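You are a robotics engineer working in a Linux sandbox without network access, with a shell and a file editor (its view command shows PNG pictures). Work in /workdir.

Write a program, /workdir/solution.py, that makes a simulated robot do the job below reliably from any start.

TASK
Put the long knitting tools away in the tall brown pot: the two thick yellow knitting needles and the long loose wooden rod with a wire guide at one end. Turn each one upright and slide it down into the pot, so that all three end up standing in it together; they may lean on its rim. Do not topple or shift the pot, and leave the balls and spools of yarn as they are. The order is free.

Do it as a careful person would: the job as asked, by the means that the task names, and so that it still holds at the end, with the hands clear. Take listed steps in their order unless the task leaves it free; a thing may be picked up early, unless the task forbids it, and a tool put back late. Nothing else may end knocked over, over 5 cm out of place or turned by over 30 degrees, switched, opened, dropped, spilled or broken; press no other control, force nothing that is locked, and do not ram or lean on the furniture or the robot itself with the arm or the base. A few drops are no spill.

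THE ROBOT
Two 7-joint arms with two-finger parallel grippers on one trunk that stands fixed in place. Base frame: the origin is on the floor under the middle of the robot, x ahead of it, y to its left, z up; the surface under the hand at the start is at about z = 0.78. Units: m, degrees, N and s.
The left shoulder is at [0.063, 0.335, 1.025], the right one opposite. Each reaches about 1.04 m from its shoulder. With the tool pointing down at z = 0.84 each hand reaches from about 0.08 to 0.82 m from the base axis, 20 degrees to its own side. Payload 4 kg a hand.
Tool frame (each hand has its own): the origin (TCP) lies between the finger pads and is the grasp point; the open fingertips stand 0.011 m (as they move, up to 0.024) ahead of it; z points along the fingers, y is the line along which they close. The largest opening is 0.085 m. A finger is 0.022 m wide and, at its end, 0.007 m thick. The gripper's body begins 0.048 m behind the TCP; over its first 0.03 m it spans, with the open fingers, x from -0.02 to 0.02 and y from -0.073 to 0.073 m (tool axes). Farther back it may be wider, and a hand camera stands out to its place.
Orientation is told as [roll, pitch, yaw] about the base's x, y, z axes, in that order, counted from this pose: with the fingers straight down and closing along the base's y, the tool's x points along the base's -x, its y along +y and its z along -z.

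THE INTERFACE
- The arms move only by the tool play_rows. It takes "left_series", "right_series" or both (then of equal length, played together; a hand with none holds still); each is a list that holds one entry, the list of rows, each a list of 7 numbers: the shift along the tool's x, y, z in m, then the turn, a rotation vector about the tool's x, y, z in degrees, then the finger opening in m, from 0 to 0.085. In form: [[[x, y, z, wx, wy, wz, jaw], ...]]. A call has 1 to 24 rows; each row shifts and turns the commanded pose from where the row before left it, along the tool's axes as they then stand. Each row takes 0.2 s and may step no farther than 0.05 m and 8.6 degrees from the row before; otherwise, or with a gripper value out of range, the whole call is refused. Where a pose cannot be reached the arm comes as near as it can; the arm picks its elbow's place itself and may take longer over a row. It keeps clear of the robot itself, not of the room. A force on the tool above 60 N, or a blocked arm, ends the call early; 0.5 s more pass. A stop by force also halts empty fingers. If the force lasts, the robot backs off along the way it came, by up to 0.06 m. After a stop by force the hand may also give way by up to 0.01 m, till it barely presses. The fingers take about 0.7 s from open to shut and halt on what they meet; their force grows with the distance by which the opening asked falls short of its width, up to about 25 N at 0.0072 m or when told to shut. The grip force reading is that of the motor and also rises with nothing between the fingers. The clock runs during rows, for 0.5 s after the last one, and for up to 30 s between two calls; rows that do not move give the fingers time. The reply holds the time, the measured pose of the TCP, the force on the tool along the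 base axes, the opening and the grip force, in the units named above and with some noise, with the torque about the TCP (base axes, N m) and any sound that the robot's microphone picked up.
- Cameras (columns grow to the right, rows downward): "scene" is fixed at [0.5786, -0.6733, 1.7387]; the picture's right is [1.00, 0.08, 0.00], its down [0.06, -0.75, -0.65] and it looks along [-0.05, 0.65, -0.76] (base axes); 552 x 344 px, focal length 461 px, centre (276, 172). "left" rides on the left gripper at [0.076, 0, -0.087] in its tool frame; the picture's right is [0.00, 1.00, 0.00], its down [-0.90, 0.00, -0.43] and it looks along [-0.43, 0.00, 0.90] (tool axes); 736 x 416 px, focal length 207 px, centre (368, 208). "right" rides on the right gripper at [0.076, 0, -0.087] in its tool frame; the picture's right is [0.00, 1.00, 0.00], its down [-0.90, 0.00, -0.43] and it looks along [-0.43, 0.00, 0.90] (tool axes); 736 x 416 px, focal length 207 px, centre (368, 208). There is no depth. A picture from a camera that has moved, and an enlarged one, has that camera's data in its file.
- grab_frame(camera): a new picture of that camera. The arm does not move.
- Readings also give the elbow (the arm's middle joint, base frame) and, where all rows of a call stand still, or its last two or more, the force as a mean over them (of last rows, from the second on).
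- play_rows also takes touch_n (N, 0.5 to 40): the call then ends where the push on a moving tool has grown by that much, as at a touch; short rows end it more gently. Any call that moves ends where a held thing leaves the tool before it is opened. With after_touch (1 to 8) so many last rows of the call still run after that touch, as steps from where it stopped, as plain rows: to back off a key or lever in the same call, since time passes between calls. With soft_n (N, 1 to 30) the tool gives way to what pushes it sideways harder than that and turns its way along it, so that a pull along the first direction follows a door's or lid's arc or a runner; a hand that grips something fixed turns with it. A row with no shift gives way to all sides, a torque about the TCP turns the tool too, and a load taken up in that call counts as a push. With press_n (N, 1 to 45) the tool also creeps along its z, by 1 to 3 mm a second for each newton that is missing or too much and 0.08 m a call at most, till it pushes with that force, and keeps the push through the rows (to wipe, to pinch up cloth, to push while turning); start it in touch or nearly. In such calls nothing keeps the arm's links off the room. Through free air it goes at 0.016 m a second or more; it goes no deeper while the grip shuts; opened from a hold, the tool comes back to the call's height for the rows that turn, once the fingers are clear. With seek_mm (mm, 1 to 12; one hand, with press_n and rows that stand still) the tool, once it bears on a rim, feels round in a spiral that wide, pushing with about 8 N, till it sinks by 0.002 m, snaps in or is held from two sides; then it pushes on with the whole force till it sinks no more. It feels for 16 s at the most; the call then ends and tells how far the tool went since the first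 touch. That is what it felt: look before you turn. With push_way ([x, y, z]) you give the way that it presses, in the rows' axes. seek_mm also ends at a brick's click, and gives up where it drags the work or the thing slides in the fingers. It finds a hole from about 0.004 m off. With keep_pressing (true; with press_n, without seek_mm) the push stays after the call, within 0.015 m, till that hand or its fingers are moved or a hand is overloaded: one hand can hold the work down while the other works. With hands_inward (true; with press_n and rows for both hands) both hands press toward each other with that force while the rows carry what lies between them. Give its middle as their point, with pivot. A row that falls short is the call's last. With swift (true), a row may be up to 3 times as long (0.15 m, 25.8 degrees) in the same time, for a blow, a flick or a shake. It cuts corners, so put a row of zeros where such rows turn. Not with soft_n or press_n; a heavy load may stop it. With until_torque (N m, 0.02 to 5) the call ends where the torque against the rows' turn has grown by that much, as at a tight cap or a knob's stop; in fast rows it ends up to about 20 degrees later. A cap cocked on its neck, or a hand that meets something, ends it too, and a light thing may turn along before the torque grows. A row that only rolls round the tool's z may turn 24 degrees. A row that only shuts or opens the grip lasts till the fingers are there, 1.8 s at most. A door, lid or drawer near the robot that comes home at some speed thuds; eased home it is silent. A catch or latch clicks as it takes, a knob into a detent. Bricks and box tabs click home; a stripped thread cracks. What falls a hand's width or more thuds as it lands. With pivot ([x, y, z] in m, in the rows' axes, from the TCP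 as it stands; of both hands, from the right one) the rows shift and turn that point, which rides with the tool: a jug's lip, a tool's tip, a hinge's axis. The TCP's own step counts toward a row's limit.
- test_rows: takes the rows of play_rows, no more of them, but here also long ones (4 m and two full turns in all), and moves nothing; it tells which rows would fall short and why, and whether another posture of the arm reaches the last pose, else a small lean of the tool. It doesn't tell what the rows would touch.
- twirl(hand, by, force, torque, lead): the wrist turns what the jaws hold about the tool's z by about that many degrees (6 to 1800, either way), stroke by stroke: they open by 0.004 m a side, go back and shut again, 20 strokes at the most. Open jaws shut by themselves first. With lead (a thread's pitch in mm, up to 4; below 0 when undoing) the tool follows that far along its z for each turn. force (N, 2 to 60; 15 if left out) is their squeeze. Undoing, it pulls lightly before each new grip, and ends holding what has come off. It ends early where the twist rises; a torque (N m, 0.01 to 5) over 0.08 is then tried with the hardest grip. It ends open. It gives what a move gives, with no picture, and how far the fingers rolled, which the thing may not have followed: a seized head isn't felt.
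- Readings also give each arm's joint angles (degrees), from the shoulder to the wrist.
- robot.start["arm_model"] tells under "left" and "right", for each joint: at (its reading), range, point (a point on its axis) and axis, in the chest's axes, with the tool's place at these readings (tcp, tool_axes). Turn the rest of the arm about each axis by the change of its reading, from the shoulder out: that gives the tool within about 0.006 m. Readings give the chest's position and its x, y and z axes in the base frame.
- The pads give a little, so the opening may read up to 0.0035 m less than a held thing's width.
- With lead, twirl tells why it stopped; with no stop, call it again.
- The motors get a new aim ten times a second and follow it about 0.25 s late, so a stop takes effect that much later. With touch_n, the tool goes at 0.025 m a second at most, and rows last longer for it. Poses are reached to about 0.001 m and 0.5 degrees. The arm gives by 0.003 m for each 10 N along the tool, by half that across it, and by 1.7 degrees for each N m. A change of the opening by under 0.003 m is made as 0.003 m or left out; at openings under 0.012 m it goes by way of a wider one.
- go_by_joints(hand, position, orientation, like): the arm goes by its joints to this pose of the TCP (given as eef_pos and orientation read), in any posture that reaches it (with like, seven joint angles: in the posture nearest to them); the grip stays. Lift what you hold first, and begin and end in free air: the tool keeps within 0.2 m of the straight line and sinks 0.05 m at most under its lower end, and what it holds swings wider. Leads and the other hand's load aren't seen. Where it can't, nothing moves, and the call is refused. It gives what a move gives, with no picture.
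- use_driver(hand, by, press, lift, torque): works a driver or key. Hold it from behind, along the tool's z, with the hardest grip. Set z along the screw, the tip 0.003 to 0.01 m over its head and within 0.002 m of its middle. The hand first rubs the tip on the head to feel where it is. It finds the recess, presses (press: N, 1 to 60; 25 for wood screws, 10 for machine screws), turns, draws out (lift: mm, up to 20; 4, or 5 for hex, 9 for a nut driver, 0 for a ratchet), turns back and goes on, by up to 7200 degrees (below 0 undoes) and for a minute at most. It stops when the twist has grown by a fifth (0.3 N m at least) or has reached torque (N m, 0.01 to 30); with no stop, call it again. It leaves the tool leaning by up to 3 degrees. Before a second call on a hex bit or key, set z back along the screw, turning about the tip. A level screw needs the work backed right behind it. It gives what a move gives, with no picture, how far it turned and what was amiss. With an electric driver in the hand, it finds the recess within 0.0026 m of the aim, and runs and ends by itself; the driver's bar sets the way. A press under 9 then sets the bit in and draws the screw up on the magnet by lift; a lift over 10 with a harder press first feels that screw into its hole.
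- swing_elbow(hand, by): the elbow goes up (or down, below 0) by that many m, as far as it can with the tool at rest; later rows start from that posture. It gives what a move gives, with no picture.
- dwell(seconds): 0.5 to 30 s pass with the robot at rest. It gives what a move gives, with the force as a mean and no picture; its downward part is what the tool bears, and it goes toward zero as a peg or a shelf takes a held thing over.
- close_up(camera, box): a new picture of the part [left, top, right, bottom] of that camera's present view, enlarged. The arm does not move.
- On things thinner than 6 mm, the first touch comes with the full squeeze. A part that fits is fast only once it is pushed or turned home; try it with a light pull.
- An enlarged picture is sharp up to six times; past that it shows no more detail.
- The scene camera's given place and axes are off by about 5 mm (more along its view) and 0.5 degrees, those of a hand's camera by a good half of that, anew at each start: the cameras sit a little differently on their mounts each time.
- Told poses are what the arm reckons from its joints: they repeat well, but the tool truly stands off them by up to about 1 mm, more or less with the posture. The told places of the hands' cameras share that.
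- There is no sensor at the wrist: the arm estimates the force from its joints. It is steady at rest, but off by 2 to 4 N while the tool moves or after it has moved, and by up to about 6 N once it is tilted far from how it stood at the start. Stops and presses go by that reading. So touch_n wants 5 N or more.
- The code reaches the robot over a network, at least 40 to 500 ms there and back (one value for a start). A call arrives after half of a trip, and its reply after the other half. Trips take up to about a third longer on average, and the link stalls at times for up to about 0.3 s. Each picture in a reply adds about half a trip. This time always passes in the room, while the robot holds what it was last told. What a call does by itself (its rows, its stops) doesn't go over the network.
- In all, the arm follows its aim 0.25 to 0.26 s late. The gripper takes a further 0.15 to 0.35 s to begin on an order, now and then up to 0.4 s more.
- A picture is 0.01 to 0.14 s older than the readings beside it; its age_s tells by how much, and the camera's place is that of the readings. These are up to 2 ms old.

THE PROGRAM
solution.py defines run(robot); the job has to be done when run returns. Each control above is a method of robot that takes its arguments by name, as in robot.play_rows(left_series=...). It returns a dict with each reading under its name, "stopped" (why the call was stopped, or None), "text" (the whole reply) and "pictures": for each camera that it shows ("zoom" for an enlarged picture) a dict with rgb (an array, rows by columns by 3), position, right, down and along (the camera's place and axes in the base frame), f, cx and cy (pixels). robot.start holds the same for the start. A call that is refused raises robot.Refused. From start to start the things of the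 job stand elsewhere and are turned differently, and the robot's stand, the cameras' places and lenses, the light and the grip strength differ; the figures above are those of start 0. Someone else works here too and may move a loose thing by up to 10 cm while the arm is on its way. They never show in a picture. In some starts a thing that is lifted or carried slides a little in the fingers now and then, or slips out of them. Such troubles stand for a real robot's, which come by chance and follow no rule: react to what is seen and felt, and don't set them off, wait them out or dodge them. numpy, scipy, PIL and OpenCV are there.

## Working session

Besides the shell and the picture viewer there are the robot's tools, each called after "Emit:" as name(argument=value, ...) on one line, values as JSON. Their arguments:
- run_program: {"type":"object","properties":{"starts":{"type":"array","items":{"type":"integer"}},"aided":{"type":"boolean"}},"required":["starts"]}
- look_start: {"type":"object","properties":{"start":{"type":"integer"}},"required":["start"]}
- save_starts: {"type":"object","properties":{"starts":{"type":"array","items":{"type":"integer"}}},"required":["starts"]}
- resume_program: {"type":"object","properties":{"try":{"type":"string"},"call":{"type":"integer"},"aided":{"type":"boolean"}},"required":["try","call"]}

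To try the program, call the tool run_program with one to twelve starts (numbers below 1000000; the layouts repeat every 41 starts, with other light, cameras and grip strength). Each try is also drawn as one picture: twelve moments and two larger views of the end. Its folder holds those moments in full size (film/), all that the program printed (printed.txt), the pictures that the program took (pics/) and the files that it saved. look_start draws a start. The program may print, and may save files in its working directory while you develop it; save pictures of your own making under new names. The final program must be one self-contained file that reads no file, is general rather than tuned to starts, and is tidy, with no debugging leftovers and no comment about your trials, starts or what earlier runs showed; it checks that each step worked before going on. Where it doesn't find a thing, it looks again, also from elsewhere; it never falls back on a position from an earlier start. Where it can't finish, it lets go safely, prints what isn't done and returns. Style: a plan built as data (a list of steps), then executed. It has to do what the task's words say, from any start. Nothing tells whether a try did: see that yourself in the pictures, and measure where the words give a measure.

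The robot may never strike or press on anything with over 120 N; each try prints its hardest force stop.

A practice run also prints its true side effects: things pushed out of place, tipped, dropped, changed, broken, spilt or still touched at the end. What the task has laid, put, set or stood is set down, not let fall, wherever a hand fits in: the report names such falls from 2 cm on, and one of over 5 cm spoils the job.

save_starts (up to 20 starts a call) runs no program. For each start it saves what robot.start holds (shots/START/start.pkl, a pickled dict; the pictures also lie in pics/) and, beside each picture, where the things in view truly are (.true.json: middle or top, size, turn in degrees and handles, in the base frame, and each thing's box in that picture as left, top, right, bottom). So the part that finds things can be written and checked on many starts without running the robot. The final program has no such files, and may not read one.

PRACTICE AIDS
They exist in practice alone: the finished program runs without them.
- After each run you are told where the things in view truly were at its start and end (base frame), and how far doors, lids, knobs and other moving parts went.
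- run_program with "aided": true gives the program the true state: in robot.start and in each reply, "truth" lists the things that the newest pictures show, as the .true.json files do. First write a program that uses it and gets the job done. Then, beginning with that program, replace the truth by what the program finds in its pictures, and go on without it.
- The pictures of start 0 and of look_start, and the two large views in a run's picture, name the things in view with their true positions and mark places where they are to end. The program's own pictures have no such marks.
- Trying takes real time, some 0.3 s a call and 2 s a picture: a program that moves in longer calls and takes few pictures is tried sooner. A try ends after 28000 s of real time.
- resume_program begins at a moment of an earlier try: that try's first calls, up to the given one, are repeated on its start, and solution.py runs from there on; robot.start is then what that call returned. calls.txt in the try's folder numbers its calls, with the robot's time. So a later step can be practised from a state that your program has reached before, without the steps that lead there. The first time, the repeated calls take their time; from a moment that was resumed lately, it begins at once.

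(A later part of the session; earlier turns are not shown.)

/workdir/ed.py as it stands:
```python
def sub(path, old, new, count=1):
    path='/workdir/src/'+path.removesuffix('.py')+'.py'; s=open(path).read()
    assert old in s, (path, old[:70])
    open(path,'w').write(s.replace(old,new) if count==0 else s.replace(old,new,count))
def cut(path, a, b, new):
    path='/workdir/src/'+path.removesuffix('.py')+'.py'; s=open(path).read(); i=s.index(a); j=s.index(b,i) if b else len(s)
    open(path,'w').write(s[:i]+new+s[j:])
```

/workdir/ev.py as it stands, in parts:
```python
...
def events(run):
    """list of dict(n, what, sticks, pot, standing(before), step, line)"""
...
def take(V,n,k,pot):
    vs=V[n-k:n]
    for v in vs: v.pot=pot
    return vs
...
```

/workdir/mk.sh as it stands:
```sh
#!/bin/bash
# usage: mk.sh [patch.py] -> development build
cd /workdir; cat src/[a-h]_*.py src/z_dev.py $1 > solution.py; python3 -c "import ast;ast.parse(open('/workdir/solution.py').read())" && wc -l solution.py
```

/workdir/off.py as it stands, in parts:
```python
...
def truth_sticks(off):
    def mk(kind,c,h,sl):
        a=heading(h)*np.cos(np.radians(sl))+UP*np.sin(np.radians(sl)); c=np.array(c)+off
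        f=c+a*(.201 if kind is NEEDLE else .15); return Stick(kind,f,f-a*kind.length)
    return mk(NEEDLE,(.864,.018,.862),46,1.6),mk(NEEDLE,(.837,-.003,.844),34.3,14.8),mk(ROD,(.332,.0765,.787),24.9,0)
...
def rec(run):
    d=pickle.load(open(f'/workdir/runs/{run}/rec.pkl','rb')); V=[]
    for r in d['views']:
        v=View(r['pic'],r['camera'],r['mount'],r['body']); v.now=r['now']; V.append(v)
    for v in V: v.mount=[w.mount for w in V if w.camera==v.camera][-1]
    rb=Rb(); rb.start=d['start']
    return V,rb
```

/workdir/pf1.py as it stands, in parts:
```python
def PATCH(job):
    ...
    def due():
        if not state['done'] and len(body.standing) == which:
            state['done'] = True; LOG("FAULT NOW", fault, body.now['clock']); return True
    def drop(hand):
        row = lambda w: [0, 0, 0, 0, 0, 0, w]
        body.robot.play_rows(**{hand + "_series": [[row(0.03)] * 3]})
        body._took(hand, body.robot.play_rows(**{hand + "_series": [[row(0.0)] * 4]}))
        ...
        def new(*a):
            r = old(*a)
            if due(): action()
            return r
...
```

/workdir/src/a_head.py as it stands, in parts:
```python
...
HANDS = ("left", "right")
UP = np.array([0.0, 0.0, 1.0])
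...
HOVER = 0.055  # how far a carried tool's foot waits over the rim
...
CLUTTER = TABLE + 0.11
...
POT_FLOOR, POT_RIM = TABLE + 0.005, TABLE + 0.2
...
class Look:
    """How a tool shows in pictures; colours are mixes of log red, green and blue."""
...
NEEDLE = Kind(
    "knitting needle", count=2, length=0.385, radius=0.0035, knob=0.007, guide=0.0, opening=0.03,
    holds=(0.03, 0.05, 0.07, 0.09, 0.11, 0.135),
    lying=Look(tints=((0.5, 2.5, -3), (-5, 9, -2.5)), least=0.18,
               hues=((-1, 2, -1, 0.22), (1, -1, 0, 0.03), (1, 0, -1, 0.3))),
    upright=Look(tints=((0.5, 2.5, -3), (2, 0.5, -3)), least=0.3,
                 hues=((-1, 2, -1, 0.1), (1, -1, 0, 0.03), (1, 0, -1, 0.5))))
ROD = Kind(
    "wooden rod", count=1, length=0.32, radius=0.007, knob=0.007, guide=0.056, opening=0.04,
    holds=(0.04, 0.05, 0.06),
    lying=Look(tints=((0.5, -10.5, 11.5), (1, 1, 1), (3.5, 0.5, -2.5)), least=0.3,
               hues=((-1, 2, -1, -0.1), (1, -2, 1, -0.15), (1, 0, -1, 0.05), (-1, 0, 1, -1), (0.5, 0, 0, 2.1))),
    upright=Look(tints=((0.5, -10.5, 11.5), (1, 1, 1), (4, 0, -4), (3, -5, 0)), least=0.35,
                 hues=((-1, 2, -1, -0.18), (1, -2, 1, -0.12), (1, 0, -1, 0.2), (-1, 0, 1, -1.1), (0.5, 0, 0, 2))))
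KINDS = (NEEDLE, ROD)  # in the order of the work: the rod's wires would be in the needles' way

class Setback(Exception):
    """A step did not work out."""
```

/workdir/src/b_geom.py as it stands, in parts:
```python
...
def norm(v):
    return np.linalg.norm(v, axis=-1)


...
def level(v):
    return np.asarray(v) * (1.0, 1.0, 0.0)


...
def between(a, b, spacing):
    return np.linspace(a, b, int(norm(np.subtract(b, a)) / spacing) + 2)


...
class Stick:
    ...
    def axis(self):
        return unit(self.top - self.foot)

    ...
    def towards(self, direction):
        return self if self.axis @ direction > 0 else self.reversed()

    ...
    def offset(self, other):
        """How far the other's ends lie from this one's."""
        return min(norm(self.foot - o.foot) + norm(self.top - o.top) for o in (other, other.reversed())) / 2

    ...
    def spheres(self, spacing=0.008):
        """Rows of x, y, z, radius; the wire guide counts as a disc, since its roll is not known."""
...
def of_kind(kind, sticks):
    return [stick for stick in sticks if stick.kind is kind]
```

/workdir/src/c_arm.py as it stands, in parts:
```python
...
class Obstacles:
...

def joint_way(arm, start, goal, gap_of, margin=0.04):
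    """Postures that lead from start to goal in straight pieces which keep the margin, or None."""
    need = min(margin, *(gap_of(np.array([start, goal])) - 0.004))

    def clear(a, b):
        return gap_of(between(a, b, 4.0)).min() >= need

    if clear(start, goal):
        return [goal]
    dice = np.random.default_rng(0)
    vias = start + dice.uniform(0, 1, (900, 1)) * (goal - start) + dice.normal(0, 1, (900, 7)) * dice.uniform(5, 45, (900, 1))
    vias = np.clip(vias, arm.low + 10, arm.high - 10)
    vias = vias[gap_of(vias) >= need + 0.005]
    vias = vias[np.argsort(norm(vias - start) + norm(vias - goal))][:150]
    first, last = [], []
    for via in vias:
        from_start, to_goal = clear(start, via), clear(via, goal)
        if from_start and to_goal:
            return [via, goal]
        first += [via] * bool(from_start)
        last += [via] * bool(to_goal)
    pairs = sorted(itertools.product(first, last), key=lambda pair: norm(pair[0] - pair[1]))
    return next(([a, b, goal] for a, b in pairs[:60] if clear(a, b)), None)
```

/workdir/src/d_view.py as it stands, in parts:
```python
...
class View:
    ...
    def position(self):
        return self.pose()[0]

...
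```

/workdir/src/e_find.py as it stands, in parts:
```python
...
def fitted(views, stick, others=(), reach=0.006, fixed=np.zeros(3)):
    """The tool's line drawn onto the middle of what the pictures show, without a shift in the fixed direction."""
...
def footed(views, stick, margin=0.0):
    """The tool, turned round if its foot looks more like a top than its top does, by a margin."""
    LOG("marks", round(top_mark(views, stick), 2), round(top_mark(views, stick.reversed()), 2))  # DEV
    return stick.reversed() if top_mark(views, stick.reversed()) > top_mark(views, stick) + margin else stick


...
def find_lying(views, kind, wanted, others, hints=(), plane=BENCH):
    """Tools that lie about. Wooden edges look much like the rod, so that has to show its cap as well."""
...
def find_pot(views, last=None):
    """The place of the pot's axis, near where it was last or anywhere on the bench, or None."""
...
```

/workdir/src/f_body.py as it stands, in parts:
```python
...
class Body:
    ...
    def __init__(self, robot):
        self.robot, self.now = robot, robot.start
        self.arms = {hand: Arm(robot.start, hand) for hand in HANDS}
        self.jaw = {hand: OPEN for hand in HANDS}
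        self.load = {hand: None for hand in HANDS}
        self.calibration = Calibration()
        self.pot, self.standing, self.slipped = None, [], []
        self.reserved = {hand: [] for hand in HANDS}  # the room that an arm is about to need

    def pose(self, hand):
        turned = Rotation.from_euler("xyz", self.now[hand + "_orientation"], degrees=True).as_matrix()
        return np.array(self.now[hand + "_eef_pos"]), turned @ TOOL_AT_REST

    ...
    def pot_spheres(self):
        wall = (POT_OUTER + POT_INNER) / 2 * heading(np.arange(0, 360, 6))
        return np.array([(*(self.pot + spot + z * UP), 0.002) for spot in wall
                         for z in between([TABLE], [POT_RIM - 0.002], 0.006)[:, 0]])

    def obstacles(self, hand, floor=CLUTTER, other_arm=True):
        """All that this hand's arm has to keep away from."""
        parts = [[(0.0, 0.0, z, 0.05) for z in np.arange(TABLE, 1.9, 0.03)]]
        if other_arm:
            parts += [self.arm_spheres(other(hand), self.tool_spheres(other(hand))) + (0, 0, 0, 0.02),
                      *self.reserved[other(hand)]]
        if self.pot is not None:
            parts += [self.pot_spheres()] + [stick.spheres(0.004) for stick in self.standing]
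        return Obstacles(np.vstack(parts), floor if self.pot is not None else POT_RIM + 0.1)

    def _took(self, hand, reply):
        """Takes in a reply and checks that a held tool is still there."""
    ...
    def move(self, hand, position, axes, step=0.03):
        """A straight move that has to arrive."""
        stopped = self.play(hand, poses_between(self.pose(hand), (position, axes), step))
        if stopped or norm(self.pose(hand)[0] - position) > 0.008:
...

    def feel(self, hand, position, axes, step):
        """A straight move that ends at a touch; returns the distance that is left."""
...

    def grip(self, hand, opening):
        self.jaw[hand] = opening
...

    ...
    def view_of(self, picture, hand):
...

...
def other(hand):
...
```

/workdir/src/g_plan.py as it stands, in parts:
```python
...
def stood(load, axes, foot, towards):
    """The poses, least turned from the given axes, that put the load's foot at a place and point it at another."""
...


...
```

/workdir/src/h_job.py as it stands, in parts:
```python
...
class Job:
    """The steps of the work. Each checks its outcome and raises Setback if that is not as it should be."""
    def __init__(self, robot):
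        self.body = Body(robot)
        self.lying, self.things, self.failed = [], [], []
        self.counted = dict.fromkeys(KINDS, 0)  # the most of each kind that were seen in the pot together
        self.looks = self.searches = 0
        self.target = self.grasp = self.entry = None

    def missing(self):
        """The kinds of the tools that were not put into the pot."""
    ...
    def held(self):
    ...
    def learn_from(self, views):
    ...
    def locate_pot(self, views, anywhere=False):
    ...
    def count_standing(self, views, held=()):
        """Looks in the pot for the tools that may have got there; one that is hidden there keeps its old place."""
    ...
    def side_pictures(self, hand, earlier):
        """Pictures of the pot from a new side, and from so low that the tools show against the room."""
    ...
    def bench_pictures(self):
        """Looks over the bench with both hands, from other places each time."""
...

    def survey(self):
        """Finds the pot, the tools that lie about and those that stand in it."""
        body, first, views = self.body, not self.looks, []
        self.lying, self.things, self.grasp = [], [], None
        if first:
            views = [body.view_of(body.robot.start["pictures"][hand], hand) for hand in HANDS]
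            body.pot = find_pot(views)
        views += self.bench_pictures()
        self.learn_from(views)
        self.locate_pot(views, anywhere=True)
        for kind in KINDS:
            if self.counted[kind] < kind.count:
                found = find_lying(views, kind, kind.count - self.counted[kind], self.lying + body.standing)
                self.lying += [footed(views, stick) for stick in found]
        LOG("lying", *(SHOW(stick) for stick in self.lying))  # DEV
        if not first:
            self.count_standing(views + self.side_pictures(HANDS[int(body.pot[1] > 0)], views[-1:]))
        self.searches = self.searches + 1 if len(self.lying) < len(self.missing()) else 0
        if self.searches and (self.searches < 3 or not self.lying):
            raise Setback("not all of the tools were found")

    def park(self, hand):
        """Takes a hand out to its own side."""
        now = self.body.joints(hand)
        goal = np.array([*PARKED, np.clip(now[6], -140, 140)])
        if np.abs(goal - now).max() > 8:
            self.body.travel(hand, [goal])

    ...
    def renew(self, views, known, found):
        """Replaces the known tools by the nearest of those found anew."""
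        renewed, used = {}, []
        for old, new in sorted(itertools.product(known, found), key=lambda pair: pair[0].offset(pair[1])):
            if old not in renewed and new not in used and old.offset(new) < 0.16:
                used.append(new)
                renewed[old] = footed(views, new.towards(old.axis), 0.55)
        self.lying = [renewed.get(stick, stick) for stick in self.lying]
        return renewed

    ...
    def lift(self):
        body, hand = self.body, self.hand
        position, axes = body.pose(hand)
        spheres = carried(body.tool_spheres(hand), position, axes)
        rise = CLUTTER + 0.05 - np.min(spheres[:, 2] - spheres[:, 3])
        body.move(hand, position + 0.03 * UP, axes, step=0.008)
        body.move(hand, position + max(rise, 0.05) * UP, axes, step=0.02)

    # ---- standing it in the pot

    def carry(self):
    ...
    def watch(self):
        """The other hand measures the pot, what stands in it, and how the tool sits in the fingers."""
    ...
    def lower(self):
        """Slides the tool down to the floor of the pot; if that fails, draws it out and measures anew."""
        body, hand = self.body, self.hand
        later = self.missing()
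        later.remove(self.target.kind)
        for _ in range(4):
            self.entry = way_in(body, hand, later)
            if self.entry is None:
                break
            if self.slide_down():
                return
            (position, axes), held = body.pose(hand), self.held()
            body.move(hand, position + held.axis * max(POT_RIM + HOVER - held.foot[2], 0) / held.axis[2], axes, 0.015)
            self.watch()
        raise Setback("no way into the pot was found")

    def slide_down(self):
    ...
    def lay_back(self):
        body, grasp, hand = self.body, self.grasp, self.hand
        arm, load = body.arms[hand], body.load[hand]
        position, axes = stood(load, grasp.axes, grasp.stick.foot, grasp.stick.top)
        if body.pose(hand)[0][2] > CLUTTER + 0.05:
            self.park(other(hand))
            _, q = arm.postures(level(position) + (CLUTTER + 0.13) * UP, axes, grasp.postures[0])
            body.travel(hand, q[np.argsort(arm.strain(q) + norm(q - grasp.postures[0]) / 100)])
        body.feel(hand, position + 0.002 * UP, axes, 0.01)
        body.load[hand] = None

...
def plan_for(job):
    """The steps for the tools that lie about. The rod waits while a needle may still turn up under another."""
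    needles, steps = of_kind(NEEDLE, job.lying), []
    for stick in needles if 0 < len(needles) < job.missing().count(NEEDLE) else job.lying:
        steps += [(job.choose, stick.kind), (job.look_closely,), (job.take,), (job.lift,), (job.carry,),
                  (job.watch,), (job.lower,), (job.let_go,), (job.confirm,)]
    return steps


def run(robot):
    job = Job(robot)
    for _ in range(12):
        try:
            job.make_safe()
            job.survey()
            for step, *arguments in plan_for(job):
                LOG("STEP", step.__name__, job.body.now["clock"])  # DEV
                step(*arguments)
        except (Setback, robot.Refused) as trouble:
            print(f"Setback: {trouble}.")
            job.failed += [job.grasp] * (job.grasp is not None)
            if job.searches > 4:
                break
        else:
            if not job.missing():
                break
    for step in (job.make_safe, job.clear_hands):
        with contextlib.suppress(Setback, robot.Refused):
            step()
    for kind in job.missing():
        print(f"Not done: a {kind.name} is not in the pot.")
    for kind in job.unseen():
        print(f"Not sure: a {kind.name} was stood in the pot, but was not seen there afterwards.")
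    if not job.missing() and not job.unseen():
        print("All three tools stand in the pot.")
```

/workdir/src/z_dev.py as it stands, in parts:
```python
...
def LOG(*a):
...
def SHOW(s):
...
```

```bash
cd /workdir && python3 - <<'E'
from ed import *
sub('a_head','lying=Look(tints=((0.5, 2.5, -3), (-5, 9, -2.5)), least=0.18,','lying=Look(tints=((0.5, 2.5, -3), (-5, 9, -2.5)), least=0.22,')
sub('a_head','(2, 0.5, -3)), least=0.3,','(2, 0.5, -3)), least=0.42,')
sub('a_head','KINDS = (NEEDLE, ROD)  # in the order of the work: the rod\'s wires would be in the needles\' way','KINDS = (NEEDLE, ROD)')
cut('h_job','    def survey(self):','    def park(self, hand):','''    def look_about(self, kind):
        """Looks on the bench for the tools of a kind that were not seen in the pot."""
        body, wanted = self.body, kind.count - self.counted[kind]
        found = find_lying(self.overview, kind, wanted, self.lying + body.standing) if wanted else []
        self.lying += [footed(self.overview, stick) for stick in found]
        for stick in of_kind(kind, body.standing)[kind.count - len(found):]:
            body.standing.remove(stick)

    def survey(self):
        """Finds the pot, the tools that lie about and those that stand in it. The rod is looked for first, so that
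        it is not taken for a needle."""
        body, first, views = self.body, not self.looks, []
        self.lying, self.things, self.grasp = [], [], None
        if first:
            views = [body.view_of(body.robot.start["pictures"][hand], hand) for hand in HANDS]
            body.pot = find_pot(views)
        self.overview = views = views + self.bench_pictures()
        self.learn_from(views)
        self.locate_pot(views, anywhere=True)
        self.look_about(ROD)
        if not first:
            self.count_standing(views + self.side_pictures(HANDS[int(body.pot[1] > 0)], views[-1:]))
        self.look_about(NEEDLE)
        self.first_seen = list(self.lying)
        LOG("lying", *(SHOW(stick) for stick in self.lying))  # DEV
        self.searches = self.searches + 1 if len(self.lying) < len(self.missing()) else 0
        if self.searches and (self.searches < 3 or not self.lying):
            raise Setback("not all of the tools were found")
        body.slipped.clear()

''')
sub('h_job','''        self.lying, self.things, self.failed = [], [], []
''','''        self.lying, self.things, self.failed = [], [], []
        self.overview, self.first_seen = [], []  # the last survey's pictures, and the tools as they lay then
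''')
sub('h_job','''                renewed[old] = footed(views, new.towards(old.axis), 0.55)
''','''                others = sorted(self.first_seen, key=new.offset)[1:]
                renewed[old] = footed(views, fitted(views + self.overview, new, others).towards(old.axis), 0.55)
''')
sub('h_job','''    """The steps for the tools that lie about. The rod waits while a needle may still turn up under another."""
    needles, steps = of_kind(NEEDLE, job.lying), []
    for stick in needles if 0 < len(needles) < job.missing().count(NEEDLE) else job.lying:
''','''    """The steps for the tools that lie about. The rod comes last, since its wires would be in the needles' way;
    it also waits while one needle may still be hidden by the other."""
    needles, rods, steps = of_kind(NEEDLE, job.lying), of_kind(ROD, job.lying), []
    for stick in needles if 0 < len(needles) < job.missing().count(NEEDLE) else needles + rods:
''')
sub('f_body','''            parts += [self.pot_spheres()] + [stick.spheres(0.004) for stick in self.standing]
''','''            parts += [self.pot_spheres()] + [stick.spheres(0.004) for stick in self.standing]
            if self.slipped:
                parts.append([(*(self.pot + (POT_RIM + 0.12) * UP), 0.12)])
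''')
sub('f_body','''        self.pot, self.standing, self.slipped = None, [], []
''','''        self.pot, self.standing = None, []
        self.slipped = []  # the kinds of the tools that were lost, and may have dropped into the pot
''')
sub('h_job','''            position, axes = body.pose(hand)
            if position[2] < CLUTTER + 0.05:
                body.grip(hand, max(body.jaw[hand], NEEDLE.opening))
                body.move(hand, position - 0.05 * axes[:, 2], axes, step=0.01)
                body.move(hand, level(body.pose(hand)[0]) + (CLUTTER + 0.1) * UP, axes)
''','''            position, axes = body.pose(hand)
            at_pot = body.pot is not None and norm(position - body.pot - (POT_RIM + 0.12) * UP) < 0.15
            if at_pot or position[2] < CLUTTER + 0.05:
                body.grip(hand, max(body.jaw[hand], NEEDLE.opening))
                back = position - 0.06 * axes[:, 2]
                body.feel(hand, back, axes, 0.01)
                body.feel(hand, level(back) + (POT_RIM + 0.32 if at_pot else CLUTTER + 0.1) * UP, axes, 0.02)
''')
E
cat > t50.py <<'E'
# rod-first replay of surveys
from ev import *
import sys
for run in sorted(os.listdir('runs')):
    if run[:3] not in sys.argv[1:] and run not in sys.argv[1:]: continue
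    V,rb=rec(run); E=events(run); out=[]
    off=np.round((E[0]['pot']-(.44,-.16,0))/.05)*.05; T=truth_sticks(off)
    for e in E:
        if e['what']=='lying':
            vs=take(V,e['n'],6 if e['n']==6 else 4,e['pot'])
            st=e['standing']*(e['n']>6)
            r=find_lying(vs,ROD,1,st); n=find_lying(vs,NEEDLE,2-len(of_kind(NEEDLE,st)),st+r) if len(of_kind(NEEDLE,st))<2 else []
            out.append(f"L{e['n']}:{[round(float(s.offset(T[2])),3) for s in r]}{[round(float(min(s.offset(t) for t in T[:2])),3) for s in n]}/{len(e['sticks'])}")
    print(run,*out,flush=True)
E
(timeout 570 python3 t50.py 016 017 018 > o1 2>&1 &  timeout 570 python3 t50.py 019 014 > o2 2>&1; wait); cat o1 o2
```

```text
016_start12 L6:[0.007][0.002, 0.003]/3 L36:[0.012][]/1
016_start17 L6:[0.011][0.006]/3
016_start18 L6:[0.007][0.003, 0.002]/3
016_start20 L6:[0.009][0.009, 0.006]/3 L27:[0.01][0.007]/2 L66:[][]/1 L76:[][]/1 L83:[][]/0
016_start21 L6:[0.005][0.003, 0.003]/3 L36:[0.005][]/1 L47:[0.006][]/1 L54:[0.006][]/1 L61:[0.008][]/1 L68:[0.006][]/1 L75:[0.007][]/1 L82:[0.007][]/1 L89:[0.007][]/1 L96:[0.008][]/1
016_start22 L6:[0.01][0.002, 0.002]/3 L48:[][]/0
016_start23 L6:[0.007][0.003, 0.005]/3
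016_start9 L6:[0.013][0.003, 0.004]/3
017_start20 L6:[0.009][0.008, 0.004]/3 L40:[0.01][]/1
017_start21 L6:[0.005][0.002, 0.004]/3
017_start24 L6:[0.005][0.002, 0.005]/3
017_start25 L6:[0.007][0.004, 0.005]/3
017_start26 L6:[0.01][0.006, 0.005]/2 L10:[0.009][0.006, 0.009]/3
017_start27 L6:[0.008][0.007, 0.004]/3
017_start28 L6:[0.007][0.003, 0.002]/3
017_start29 L6:[0.007][0.005, 0.001]/3
018_start41 L6:[0.007][0.002, 0.005]/3 L14:[0.008][0.027, 0.064]/3 L25:[0.008][0.026, 0.064]/3 L36:[0.01][0.026, 0.064]/3 L47:[0.008][0.026, 0.062]/3
018_start42 L6:[0.007][0.002, 0.01]/3 L27:[0.007][0.023]/2
018_start43 L6:[0.007][0.003, 0.002]/3 L14:[0.009][0.305, 0.003]/3
018_start44 L6:[0.007][0.003, 0.003]/3 L14:[0.009][0.017]/2 L21:[0.01][0.015, 0.032]/3 L32:[0.011][0.01]/2 L39:[0.008][0.017]/2 L46:[0.009][0.015]/2 L56:[0.009][0.013]/2 L89:[][0.016]/1 L96:[][0.016]/1 L103:[][0.017]/1
018_start45 L6:[0.009][0.002, 0.002]/3 L27:[0.008][0.264]/2
018_start46 L6:[0.011][0.004, 0.005]/3 L40:[0.01][]/1
018_start47 L6:[0.009][0.002, 0.003]/3 L40:[0.029][]/1
018_start48 L6:[0.01][0.002, 0.005]/3 L14:[0.008][0.31, 0.005]/3
014_start12 L6:[0.008][0.002, 0.002]/3 L63:[0.005][]/1
014_start13 L6:[0.008][0.003, 0.004]/3
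014_start14 L6:[0.01][0.004, 0.004]/3
014_start15 L6:[0.011][0.003, 0.002]/3
014_start16 L6:[0.009][0.003, 0.005]/3
014_start7 L6:[0.008][0.001, 0.002]/3
014_start8 L6:[0.008][0.002, 0.003]/3
014_start9 L6:[0.013][0.003, 0.003]/3
019_start49 L6:[0.008][0.003, 0.005]/3
019_start50 L6:[0.013][0.004, 0.002]/3
019_start51 L6:[0.012][0.004, 0.004]/3
019_start52 L6:[0.01][0.004, 0.004]/3 L14:[0.009][0.004]/2 L21:[0.012][0.003]/2 L28:[0.011][0.006]/2 L60:[0.025][]/1
019_start53 L6:[0.007][0.002, 0.003]/3
019_start54 L6:[0.007][0.004, 0.004]/3
019_start55 L6:[0.008][0.002, 0.002]/3 L40:[0.004][]/1
019_start56 L6:[0.01][0.003, 0.004]/3 L14:[0.009][0.004, 0.003]/3
019_start57 L6:[0.007][0.006, 0.002]/3
019_start58 L6:[0.01][0.003, 0.003]/3 L40:[0.008][]/1
019_start59 L6:[0.011][0.001, 0.002]/3
019_start60 L6:[0.011][0.01, 0.011]/3 L27:[0.011][0.009]/2 L38:[0.008][0.012]/2
```

```bash
cd /workdir && python3 - <<'E'
from ed import *
cut('c_arm','def joint_way(','    first, last = [], []','''def joint_way(arm, start, goal, gap_of):
    """Postures that lead from start to goal in straight pieces, or None. They keep a margin from all things, but
    for the first and last stretch where it is tight there."""
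    ends = np.array([start, goal])
    room = gap_of(ends) - 0.004
    LOG("tight", room) if room.min() < 0.02 else 0  # DEV

    def spare(q):
        allowed = np.min(room + 0.0004 * norm(q[:, None] - ends), 1)
        return gap_of(q) - np.minimum(allowed, np.clip(room.min(), 0.02, 0.04))

    def clear(a, b):
        return spare(between(a, b, 4.0)).min() >= 0

    if clear(start, goal):
        return [goal]
    dice = np.random.default_rng(0)
    scatter = dice.normal(0, 1, (900, 7)) * dice.uniform(5, 45, (900, 1))
    vias = np.clip(start + dice.uniform(0, 1, (900, 1)) * (goal - start) + scatter, arm.low + 10, arm.high - 10)
    vias = vias[spare(vias) >= 0.003]
    vias = vias[np.argsort(norm(vias - start) + norm(vias - goal))][:150]
''')
sub('h_job','''            (position, axes), held = body.pose(hand), self.held()
            body.move(hand, position + held.axis * max(POT_RIM + HOVER - held.foot[2], 0) / held.axis[2], axes, 0.015)
            self.watch()
        raise Setback("no way into the pot was found")
''','''            self.draw_out()
            self.watch()
        raise Setback("no way into the pot was found")

    def draw_out(self):
        """Raises a tool that hangs in the pot or close over it."""
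        (position, axes), held = self.body.pose(self.hand), self.held()
        rise = POT_RIM + HOVER - held.foot[2]
        if held.upright and rise > 0.01:
            self.body.move(self.hand, position + held.axis * rise / held.axis[2], axes, 0.015)
''')
sub('h_job','''        position, axes = stood(load, grasp.axes, grasp.stick.foot, grasp.stick.top)
        if body.pose''','''        position, axes = stood(load, grasp.axes, grasp.stick.foot, grasp.stick.top)
        self.draw_out()
        if body.pose''')
sub('h_job','''    job = Job(robot)
    for _ in range(12):''','''    job, troubles = Job(robot), (Setback, robot.Refused, ValueError, IndexError, cv2.error)
    for _ in range(12):''')
sub('h_job','''        except (Setback, robot.Refused) as trouble:
            print(f"Setback: {trouble}.")
''','''        except troubles as trouble:
            print(f"Setback: {trouble}.")
            LOG("ERROR", _tb.format_exc()) if not isinstance(trouble, Setback) else 0  # DEV
''')
sub('h_job','contextlib.suppress(Setback, robot.Refused)','contextlib.suppress(*troubles)')
E
cat > pfa.py <<'E'
FAULTS=['hover','hover','carry','lift','enter']; WHICH=None
E
cat >> pf1.py <<'E'
    if fault == 'enter':
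        oldg, n = job.glance, dict(k=0)
        def glance():
            r = oldg(); n['k'] += len(body.standing) == which
            if n['k'] == 2 and due(): drop(job.hand)
            return r
        job.glance = glance
E
sed -i 's/row(0.03)\] \* 3/row(0.05)] * 4/' pf1.py
./mk.sh "pf1.py pfa.py"
```

```text
1835 solution.py
```

Emit:
run_program(starts=[61,62,63,64,65,66,67,68,69,70,71,93], aided=true)

```text
start 61: the program ran to its end; ended at 499 s after 235 calls; force stops 0; side effects: none; picture: runs/020_start61/film.png
truly, at the start (base frame, m): thick knitting needle middle [0.864, 0.068, 0.862], turned 137.0 degrees; needle pot middle [0.44, -0.11, 0.88], turned -90.0 degrees; thick knitting needle middle [0.837, 0.047, 0.844], turned -48.0 degrees; thread-guide mast middle [0.326, 0.134, 0.785], turned -65.0 degrees; ball of ladder ribbon middle [0.613, 0.154, 0.833], turned 75.0 degrees
truly, at the end (base frame, m): thick knitting needle middle [0.473, -0.123, 0.979], turned -114.0 degrees; needle pot middle [0.44, -0.11, 0.88], turned -90.0 degrees; thick knitting needle middle [0.467, -0.118, 0.983], turned 91.0 degrees; thread-guide mast middle [0.444, -0.095, 0.942], turned 54.0 degrees; ball of ladder ribbon middle [0.613, 0.154, 0.833], turned 75.0 degrees; roll of cotton twine middle [0.686, 0.037, 0.836], turned 79.0 degrees; ball of ladder ribbon middle [0.693, 0.123, 0.832], turned 80.0 degrees; wrapped ball of striped viscose middle [0.706, 0.214, 0.835], turned 73.0 degrees; spool of waxed cord middle [0.645, 0.256, 0.815], turned 153.0 degrees; ball of ladder ribbon middle [0.772, 0.109, 0.837], turned 92.0 degrees
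truly, parts that move: kitchen scale tare button slides from 0 (shut) to 2 (open) mm: -0 at the start, -0 to -0 on the way, -0 at the end; lever of the button press turns from 0 (shut) to 62 (open) degrees: -0 at the start, -0 to -0 on the way, -0 at the end
FAULT lift 1
Setback: the knitting needle slipped out of the right hand.
All three tools stand in the pot.

start 62: the program ran to its end; ended at 689 s after 413 calls; force stops 0; side effects: none; picture: runs/020_start62/film.png
truly, at the start (base frame, m): thick knitting needle middle [0.864, 0.018, 0.862], turned 137.0 degrees; needle pot middle [0.44, -0.16, 0.88], turned -90.0 degrees; thick knitting needle middle [0.837, -0.003, 0.844], turned -48.0 degrees; thread-guide mast middle [0.326, 0.084, 0.785], turned -65.0 degrees; ball of ladder ribbon middle [0.613, 0.104, 0.833], turned 75.0 degrees; kitchen scale tare button middle [0.584, -0.385, 0.799], slid to -0.0 (shut 0.0, open 0.002)
truly, at the end (base frame, m): thick knitting needle middle [0.468, -0.182, 0.979], turned -113.0 degrees; needle pot middle [0.44, -0.16, 0.88], turned -90.0 degrees; thick knitting needle middle [0.407, -0.17, 0.977], turned 59.0 degrees; thread-guide mast middle [0.44, -0.14, 0.939], turned -18.0 degrees; lever of the button press middle [0.543, 0.732, 1.087], turned to -0.0 degrees (shut 0.0, open 62.0)
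truly, parts that move: kitchen scale tare button slides from 0 (shut) to 2 (open) mm: -0 at the start, -0 to -0 on the way, -0 at the end; lever of the button press turns from 0 (shut) to 62 (open) degrees: -0 at the start, -0 to -0 on the way, -0 at the end
FAULT carry 1
Setback: the knitting needle slipped out of the right hand.
Setback: the knitting needle has moved.
Setback: the knitting needle has moved.
Setback: the knitting needle has moved.
REFUSED left [-21.7  11.5  -6.1  79.2 -39.1  93.7  23.5] [ -4.7799  59.2548 -21.1445  78.889  -69.5099  94.3507  41.0258]
REFUSED left [-13.2399  35.3774 -13.6223  79.0445 -54.305   94.0254  32.2629] [ -4.7799  59.2548 -21.1445  78.889  -69.5099  94.3507  41.0258]
REFUSED left [ -9.0099  47.3161 -17.3834  78.9668 -61.9074  94.188   36.6443] [ -4.7799  59.2548 -21.1445  78.889  -69.5099  94.3507  41.0258]
Setback: not all of the tools were found.
REFUSED left [ -9.5535  37.6934 -13.7646  76.6194 -53.7101  94.1227  50.423 ] [ -2.9069  64.2868 -23.8291  66.8389 -65.1201  98.5454  33.2459]
REFUSED left [ -6.2302  50.9901 -18.7969  71.7291 -59.4151  96.334   41.8344] [ -2.9069  64.2868 -23.8291  66.8389 -65.1201  98.5454  33.2459]
All three tools stand in the pot.

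start 63: the program ran to its end; ended at 359 s after 209 calls; force stops 0; side effects: none; picture: runs/020_start63/film.png
truly, at the start (base frame, m): thick knitting needle middle [0.864, -0.082, 0.862], turned 137.0 degrees; needle pot middle [0.44, -0.26, 0.88], turned -90.0 degrees; thick knitting needle middle [0.837, -0.103, 0.844], turned -48.0 degrees; thread-guide mast middle [0.326, -0.016, 0.785], turned -65.0 degrees
truly, at the end (base frame, m): thick knitting needle middle [0.459, -0.29, 0.981], turned -141.0 degrees; needle pot middle [0.44, -0.26, 0.88], turned -90.0 degrees; thick knitting needle middle [0.413, -0.283, 0.979], turned 58.0 degrees; thread-guide mast middle [0.416, -0.245, 0.939], turned 11.0 degrees; lever of the button press middle [0.543, 0.632, 1.087], turned to -0.0 degrees (shut 0.0, open 62.0)
truly, parts that move: row key of the counter slides from 0 (shut) to 2 (open) mm: -0 at the start, -0 to -0 on the way, -0 at the end; ram of the button press slides from 0 (shut) to 48 (open) mm: 0 at the start, 0 to 0 on the way, 0 at the end; kitchen scale tare button slides from 0 (shut) to 2 (open) mm: -0 at the start, -0 to -0 on the way, -0 at the end; lever of the button press turns from 0 (shut) to 62 (open) degrees: -0 at the start, -0 to -0 on the way, -0 at the end
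FAULT enter 0
Setback: the knitting needle slipped out of the right hand.
All three tools stand in the pot.

start 64: the program ran to its end; ended at 568 s after 262 calls; force stops 0; side effects: none; picture: runs/020_start64/film.png
truly, at the start (base frame, m): thick knitting needle middle [0.864, 0.018, 0.862], turned 137.0 degrees; needle pot middle [0.44, -0.16, 0.88], turned -90.0 degrees; thick knitting needle middle [0.837, -0.003, 0.844], turned -48.0 degrees; thread-guide mast middle [0.326, 0.084, 0.785], turned -65.0 degrees; ball of ladder ribbon middle [0.613, 0.104, 0.833], turned 75.0 degrees
truly, at the end (base frame, m): thick knitting needle middle [0.404, -0.153, 0.981], turned -109.0 degrees; needle pot middle [0.44, -0.16, 0.88], turned -90.0 degrees; thick knitting needle middle [0.412, -0.182, 0.978], turned 175.0 degrees; thread-guide mast middle [0.448, -0.137, 0.94], turned -24.0 degrees
truly, parts that move: kitchen scale tare button slides from 0 (shut) to 2 (open) mm: -0 at the start, -0 to -0 on the way, -0 at the end; lever of the button press turns from 0 (shut) to 62 (open) degrees: -0 at the start, -0 to -0 on the way, -0 at the end
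FAULT hover 0
Setback: the knitting needle slipped out of the right hand.
Setback: no way into the pot was found.
All three tools stand in the pot.

start 65: the program ran to its end; ended at 680 s after 445 calls; force stops 0; side effects: none; picture: runs/020_start65/film.png
truly, at the start (base frame, m): thick knitting needle middle [0.864, 0.018, 0.862], turned 137.0 degrees; needle pot middle [0.44, -0.16, 0.88], turned -90.0 degrees; thick knitting needle middle [0.837, -0.003, 0.844], turned -48.0 degrees; thread-guide mast middle [0.326, 0.084, 0.785], turned -65.0 degrees; ball of ladder ribbon middle [0.613, 0.104, 0.833], turned 75.0 degrees
truly, at the end (base frame, m): thick knitting needle middle [0.468, -0.182, 0.979], turned -112.0 degrees; needle pot middle [0.44, -0.16, 0.88], turned -90.0 degrees; thick knitting needle middle [0.414, -0.183, 0.975], turned 61.0 degrees; thread-guide mast middle [0.511, -0.081, 0.796], turned -78.0 degrees
truly, parts that move: kitchen scale tare button slides from 0 (shut) to 2 (open) mm: -0 at the start, -0 to -0 on the way, -0 at the end; lever of the button press turns from 0 (shut) to 62 (open) degrees: -0 at the start, -0 to -0 on the way, -0 at the end
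FAULT hover 2
Looking again: the tool in the hand was not seen.
Looking again: the tool in the hand was not seen.
Looking again: the tool in the hand was not seen.
Setback: no clear way for the right arm.
REFUSED left [ -9.9619  37.6952 -14.2841  76.6275 -53.6524  94.0825  50.3944] [ -2.8238  64.1905 -23.7682  67.0551 -65.2048  98.4651  33.3889]
REFUSED left [ -6.3929  50.9429 -19.0261  71.8413 -59.4286  96.2738  41.8916] [ -2.8238  64.1905 -23.7682  67.0551 -65.2048  98.4651  33.3889]
Setback: no grasp on the wooden rod was found.
REFUSED left [-14.5783  32.7879 -16.7856  78.6292 -53.8721  94.2936  44.726 ] [ -0.0567  70.2759 -27.1713  52.6585 -61.2443 103.7872  24.5521]
REFUSED left [ -7.3175  51.5319 -21.9784  65.6439 -57.5582  99.0404  34.6391] [ -0.0567  70.2759 -27.1713  52.6585 -61.2443 103.7872  24.5521]
Setback: not all of the tools were found.
REFUSED left [-17.1805  27.2995 -11.4379  89.5178 -56.8783  91.7833  32.8368] [ -5.161   57.599  -20.4758  83.0355 -71.1566  92.8665  43.7737]
REFUSED left [-11.1707  42.4493 -15.9569  86.2767 -64.0175  92.3249  38.3053] [ -5.161   57.599  -20.4758  83.0355 -71.1566  92.8665  43.7737]
Setback: not all of the tools were found.
REFUSED left [-10.603   36.5471 -10.1159  75.8444 -54.2935  96.355   30.734 ] [ -3.206   62.3941 -22.3319  71.0889 -66.987   97.21    36.068 ]
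REFUSED left [ -6.9045  49.4706 -16.2239  73.4666 -60.6403  96.7825  33.401 ] [ -3.206   62.3941 -22.3319  71.0889 -66.987   97.21    36.068 ]
Setback: not all of the tools were found.
REFUSED left [-17.2  15.   -4.1  81.8 -42.4  93.1  69.7] [ -5.5591  51.726  -16.0619  97.4522 -78.6397  90.0824  54.1345]
REFUSED left [-11.3796  33.363  -10.0809  89.6261 -60.5198  91.5912  61.9172] [ -5.5591  51.726  -16.0619  97.4522 -78.6397  90.0824  54.1345]
REFUSED left [ -8.4693  42.5445 -13.0714  93.5392 -69.5798  90.8368  58.0259] [ -5.5591  51.726  -16.0619  97.4522 -78.6397  90.0824  54.1345]
Setback: not all of the tools were found.
REFUSED left [-10.276   25.8453  -7.1284  94.8505 -60.1109  88.917   54.8668] [ -2.8521  55.2906 -14.8568  86.801  -75.3219  94.834   47.1336]
REFUSED left [ -6.5641  40.5679 -10.9926  90.8257 -67.7164  91.8755  51.0002] [ -2.8521  55.2906 -14.8568  86.801  -75.3219  94.834   47.1336]
Setback: not all of the tools were found.
Not done: a wooden rod is not in the pot.

start 66: the program ran to its end; ended at 461 s after 244 calls; force stops 0; side effects: none; picture: runs/020_start66/film.png
truly, at the start (base frame, m): thick knitting needle middle [0.864, 0.068, 0.862], turned 137.0 degrees; needle pot middle [0.44, -0.11, 0.88], turned -90.0 degrees; thick knitting needle middle [0.837, 0.047, 0.844], turned -48.0 degrees; thread-guide mast middle [0.326, 0.134, 0.785], turned -65.0 degrees
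truly, at the end (base frame, m): thick knitting needle middle [0.473, -0.123, 0.98], turned -62.0 degrees; needle pot middle [0.44, -0.11, 0.88], turned -90.0 degrees; thick knitting needle middle [0.413, -0.133, 0.979], turned 95.0 degrees; thread-guide mast middle [0.417, -0.095, 0.939], turned 11.0 degrees; lever of the button press middle [0.543, 0.782, 1.087], turned to -0.0 degrees (shut 0.0, open 62.0)
truly, parts that move: kitchen scale tare button slides from 0 (shut) to 2 (open) mm: -0 at the start, -0 to -0 on the way, -0 at the end; lever of the button press turns from 0 (shut) to 62 (open) degrees: -0 at the start, -0 to -0 on the way, -0 at the end
FAULT lift 0
Setback: the knitting needle slipped out of the right hand.
All three tools stand in the pot.

start 67: the program ran to its end; ended at 407 s after 210 calls; force stops 0; side effects: none; picture: runs/020_start67/film.png
truly, at the start (base frame, m): thick knitting needle middle [0.864, 0.018, 0.862], turned 137.0 degrees; needle pot middle [0.44, -0.16, 0.88], turned -90.0 degrees; thick knitting needle middle [0.837, -0.003, 0.844], turned -48.0 degrees; thread-guide mast middle [0.326, 0.084, 0.785], turned -65.0 degrees; ball of ladder ribbon middle [0.613, 0.104, 0.833], turned 75.0 degrees
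truly, at the end (base frame, m): thick knitting needle middle [0.473, -0.172, 0.981], turned -52.0 degrees; needle pot middle [0.44, -0.16, 0.88], turned -90.0 degrees; thick knitting needle middle [0.405, -0.155, 0.98], turned 59.0 degrees; thread-guide mast middle [0.443, -0.139, 0.94], turned -18.0 degrees; lever of the button press middle [0.543, 0.732, 1.087], turned to -0.0 degrees (shut 0.0, open 62.0)
truly, parts that move: kitchen scale tare button slides from 0 (shut) to 2 (open) mm: -0 at the start, -0 to -0 on the way, -0 at the end; lever of the button press turns from 0 (shut) to 62 (open) degrees: -0 at the start, -0 to -0 on the way, -0 at the end
FAULT enter 0
Setback: the knitting needle slipped out of the right hand.
All three tools stand in the pot.

start 68: the program ran to its end; ended at 414 s after 243 calls; force stops 0; side effects: none; picture: runs/020_start68/film.png
truly, at the start (base frame, m): thick knitting needle middle [0.864, -0.032, 0.862], turned 137.0 degrees; needle pot middle [0.44, -0.21, 0.88], turned -90.0 degrees; thick knitting needle middle [0.837, -0.053, 0.844], turned -48.0 degrees; thread-guide mast middle [0.326, 0.034, 0.785], turned -65.0 degrees; ball of ladder ribbon middle [0.613, 0.054, 0.833], turned 75.0 degrees
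truly, at the end (base frame, m): thick knitting needle middle [0.467, -0.232, 0.975], turned -113.0 degrees; needle pot middle [0.44, -0.21, 0.88], turned -90.0 degrees; thick knitting needle middle [0.412, -0.232, 0.976], turned 72.0 degrees; thread-guide mast middle [0.421, -0.202, 0.939], turned 60.0 degrees
truly, parts that move: kitchen scale tare button slides from 0 (shut) to 2 (open) mm: -0 at the start, -0 to -0 on the way, -0 at the end; ram of the button press slides from 0 (shut) to 48 (open) mm: 0 at the start, 0 to 0 on the way, 0 at the end; lever of the button press turns from 0 (shut) to 62 (open) degrees: -0 at the start, -0 to -0 on the way, -0 at the end
FAULT lift 2
Setback: the wooden rod slipped out of the left hand.
All three tools stand in the pot.

start 69: the program ran to its end; ended at 440 s after 247 calls; force stops 0; side effects: none; picture: runs/020_start69/film.png
truly, at the start (base frame, m): thick knitting needle middle [0.864, 0.068, 0.862], turned 137.0 degrees; needle pot middle [0.44, -0.11, 0.88], turned -90.0 degrees; thick knitting needle middle [0.837, 0.047, 0.844], turned -48.0 degrees; thread-guide mast middle [0.326, 0.134, 0.785], turned -65.0 degrees
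truly, at the end (base frame, m): thick knitting needle middle [0.474, -0.121, 0.98], turned 119.0 degrees; needle pot middle [0.44, -0.11, 0.88], turned -90.0 degrees; thick knitting needle middle [0.426, -0.141, 0.975], turned 63.0 degrees; thread-guide mast middle [0.413, -0.103, 0.937], turned -8.0 degrees; lever of the button press middle [0.543, 0.782, 1.087], turned to -0.0 degrees (shut 0.0, open 62.0)
truly, parts that move: kitchen scale tare button slides from 0 (shut) to 2 (open) mm: -0 at the start, -0 to -0 on the way, -0 at the end; lever of the button press turns from 0 (shut) to 62 (open) degrees: -0 at the start, -0 to -0 on the way, -0 at the end
FAULT carry 0
Setback: the knitting needle slipped out of the right hand.
All three tools stand in the pot.

start 70: the program ran to its end; ended at 854 s after 488 calls; force stops 0; side effects: none; picture: runs/020_start70/film.png
truly, at the start (base frame, m): thick knitting needle middle [0.914, -0.032, 0.862], turned 137.0 degrees; needle pot middle [0.49, -0.21, 0.88], turned -90.0 degrees; thick knitting needle middle [0.887, -0.053, 0.844], turned -48.0 degrees; thread-guide mast middle [0.376, 0.034, 0.785], turned -65.0 degrees
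truly, at the end (base frame, m): thick knitting needle middle [0.489, -0.245, 0.976], turned -126.0 degrees; needle pot middle [0.49, -0.21, 0.88], turned -90.0 degrees; thick knitting needle middle [0.468, -0.236, 0.975], turned 7.0 degrees; thread-guide mast middle [0.59, -0.298, 0.789], turned 98.0 degrees
truly, parts that move: lever of the button press turns from 0 (shut) to 62 (open) degrees: -0 at the start, -0 to -0 on the way, -0 at the end; ram of the button press slides from 0 (shut) to 48 (open) mm: 0 at the start, 0 to 0 on the way, 0 at the end; kitchen scale tare button slides from 0 (shut) to 2 (open) mm: -0 at the start, -0 to -0 on the way, -0 at the end; zero key of the counter slides from 0 (shut) to 2 (open) mm: -0 at the start, -0 to -0 on the way, -0 at the end
FAULT hover 2
Setback: the wooden rod slipped out of the right hand.
Setback: no grasp on the wooden rod was found.
REFUSED left [ -1.8962  37.4539  -9.981   71.5626 -52.7242  90.7351  25.1623] [ -0.1925  66.8079 -25.962   61.2252 -67.8484  92.1702  30.0246]
REFUSED left [ -1.0444  52.1309 -17.9715  66.3939 -60.2863  91.4527  27.5934] [ -0.1925  66.8079 -25.962   61.2252 -67.8484  92.1702  30.0246]
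Setback: not all of the tools were found.
Setback: not all of the tools were found.
Setback: not all of the tools were found.
Setback: no grasp on the wooden rod was found.
REFUSED left [ -1.9539  40.759  -10.7331  65.2855 -51.4651  94.071   23.227 ] [  1.2923  71.4179 -29.1663  50.571  -63.5302  95.742   23.254 ]
REFUSED left [ -0.3308  56.0884 -19.9497  57.9283 -57.4977  94.9065  23.2405] [  1.2923  71.4179 -29.1663  50.571  -63.5302  95.742   23.254 ]
Setback: no grasp on the wooden rod was found.
Setback: not all of the tools were found.
Setback: not all of the tools were found.
REFUSED left [-10.3345  35.7192  -8.8283  72.8324 -57.0987  95.6614  26.577 ] [  3.1311  67.6384 -19.8566  56.3648 -71.5974  97.5229  28.1541]
REFUSED left [ -3.6017  51.6788 -14.3424  64.5986 -64.348   96.5922  27.3656] [  3.1311  67.6384 -19.8566  56.3648 -71.5974  97.5229  28.1541]
Setback: no grasp on the wooden rod was found.
Setback: no grasp on the wooden rod was found.
REFUSED left [ -5.2901  33.0397  -7.3526  83.2731 -60.9069  89.6641  52.9028] [  2.2197  59.6794 -14.9052  75.0462 -79.0138  92.4282  40.2056]
REFUSED left [ -1.5352  46.3596 -11.1289  79.1596 -69.9603  91.0462  46.5542] [  2.2197  59.6794 -14.9052  75.0462 -79.0138  92.4282  40.2056]
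Setback: not all of the tools were found.
Not done: a wooden rod is not in the pot.

start 71: the program ran to its end; ended at 351 s after 207 calls; force stops 0; side effects: none; picture: runs/020_start71/film.png
truly, at the start (base frame, m): thick knitting needle middle [0.914, -0.082, 0.862], turned 137.0 degrees; needle pot middle [0.49, -0.26, 0.88], turned -90.0 degrees; thick knitting needle middle [0.887, -0.103, 0.844], turned -48.0 degrees; thread-guide mast middle [0.376, -0.016, 0.785], turned -65.0 degrees; ball of ladder ribbon middle [0.663, 0.004, 0.833], turned 75.0 degrees
truly, at the end (base frame, m): thick knitting needle middle [0.509, -0.291, 0.984], turned -142.0 degrees; needle pot middle [0.49, -0.26, 0.88], turned -90.0 degrees; thick knitting needle middle [0.472, -0.291, 0.979], turned 49.0 degrees; thread-guide mast middle [0.486, -0.24, 0.941], turned 41.0 degrees
truly, parts that move: row key of the counter slides from 0 (shut) to 2 (open) mm: -0 at the start, -0 to -0 on the way, -0 at the end; zero key of the counter slides from 0 (shut) to 2 (open) mm: -0 at the start, -0 to -0 on the way, -0 at the end; ram of the button press slides from 0 (shut) to 48 (open) mm: 0 at the start, 0 to 0 on the way, 0 at the end; kitchen scale tare button slides from 0 (shut) to 2 (open) mm: -0 at the start, -0 to -0 on the way, -0 at the end; lever of the button press turns from 0 (shut) to 62 (open) degrees: -0 at the start, -0 to -0 on the way, -0 at the end
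FAULT enter 0
Setback: the knitting needle slipped out of the right hand.
All three tools stand in the pot.

start 93: the program ran to its end; ended at 481 s after 245 calls; force stops 0; side effects: none; picture: runs/020_start93/film.png
truly, at the start (base frame, m): thick knitting needle middle [0.964, 0.118, 0.862], turned 137.0 degrees; needle pot middle [0.54, -0.06, 0.88], turned -90.0 degrees; thick knitting needle middle [0.937, 0.097, 0.844], turned -48.0 degrees; thread-guide mast middle [0.426, 0.184, 0.785], turned -65.0 degrees
truly, at the end (base frame, m): thick knitting needle middle [0.571, -0.072, 0.974], turned -112.0 degrees; needle pot middle [0.54, -0.06, 0.88], turned -90.0 degrees; thick knitting needle middle [0.575, -0.065, 0.979], turned 94.0 degrees; thread-guide mast middle [0.52, -0.045, 0.942], turned -136.0 degrees
truly, parts that move: kitchen scale tare button slides from 0 (shut) to 2 (open) mm: -0 at the start, -0 to -0 on the way, -0 at the end
FAULT lift 2
Setback: the wooden rod slipped out of the right hand.
All three tools stand in the pot.
```

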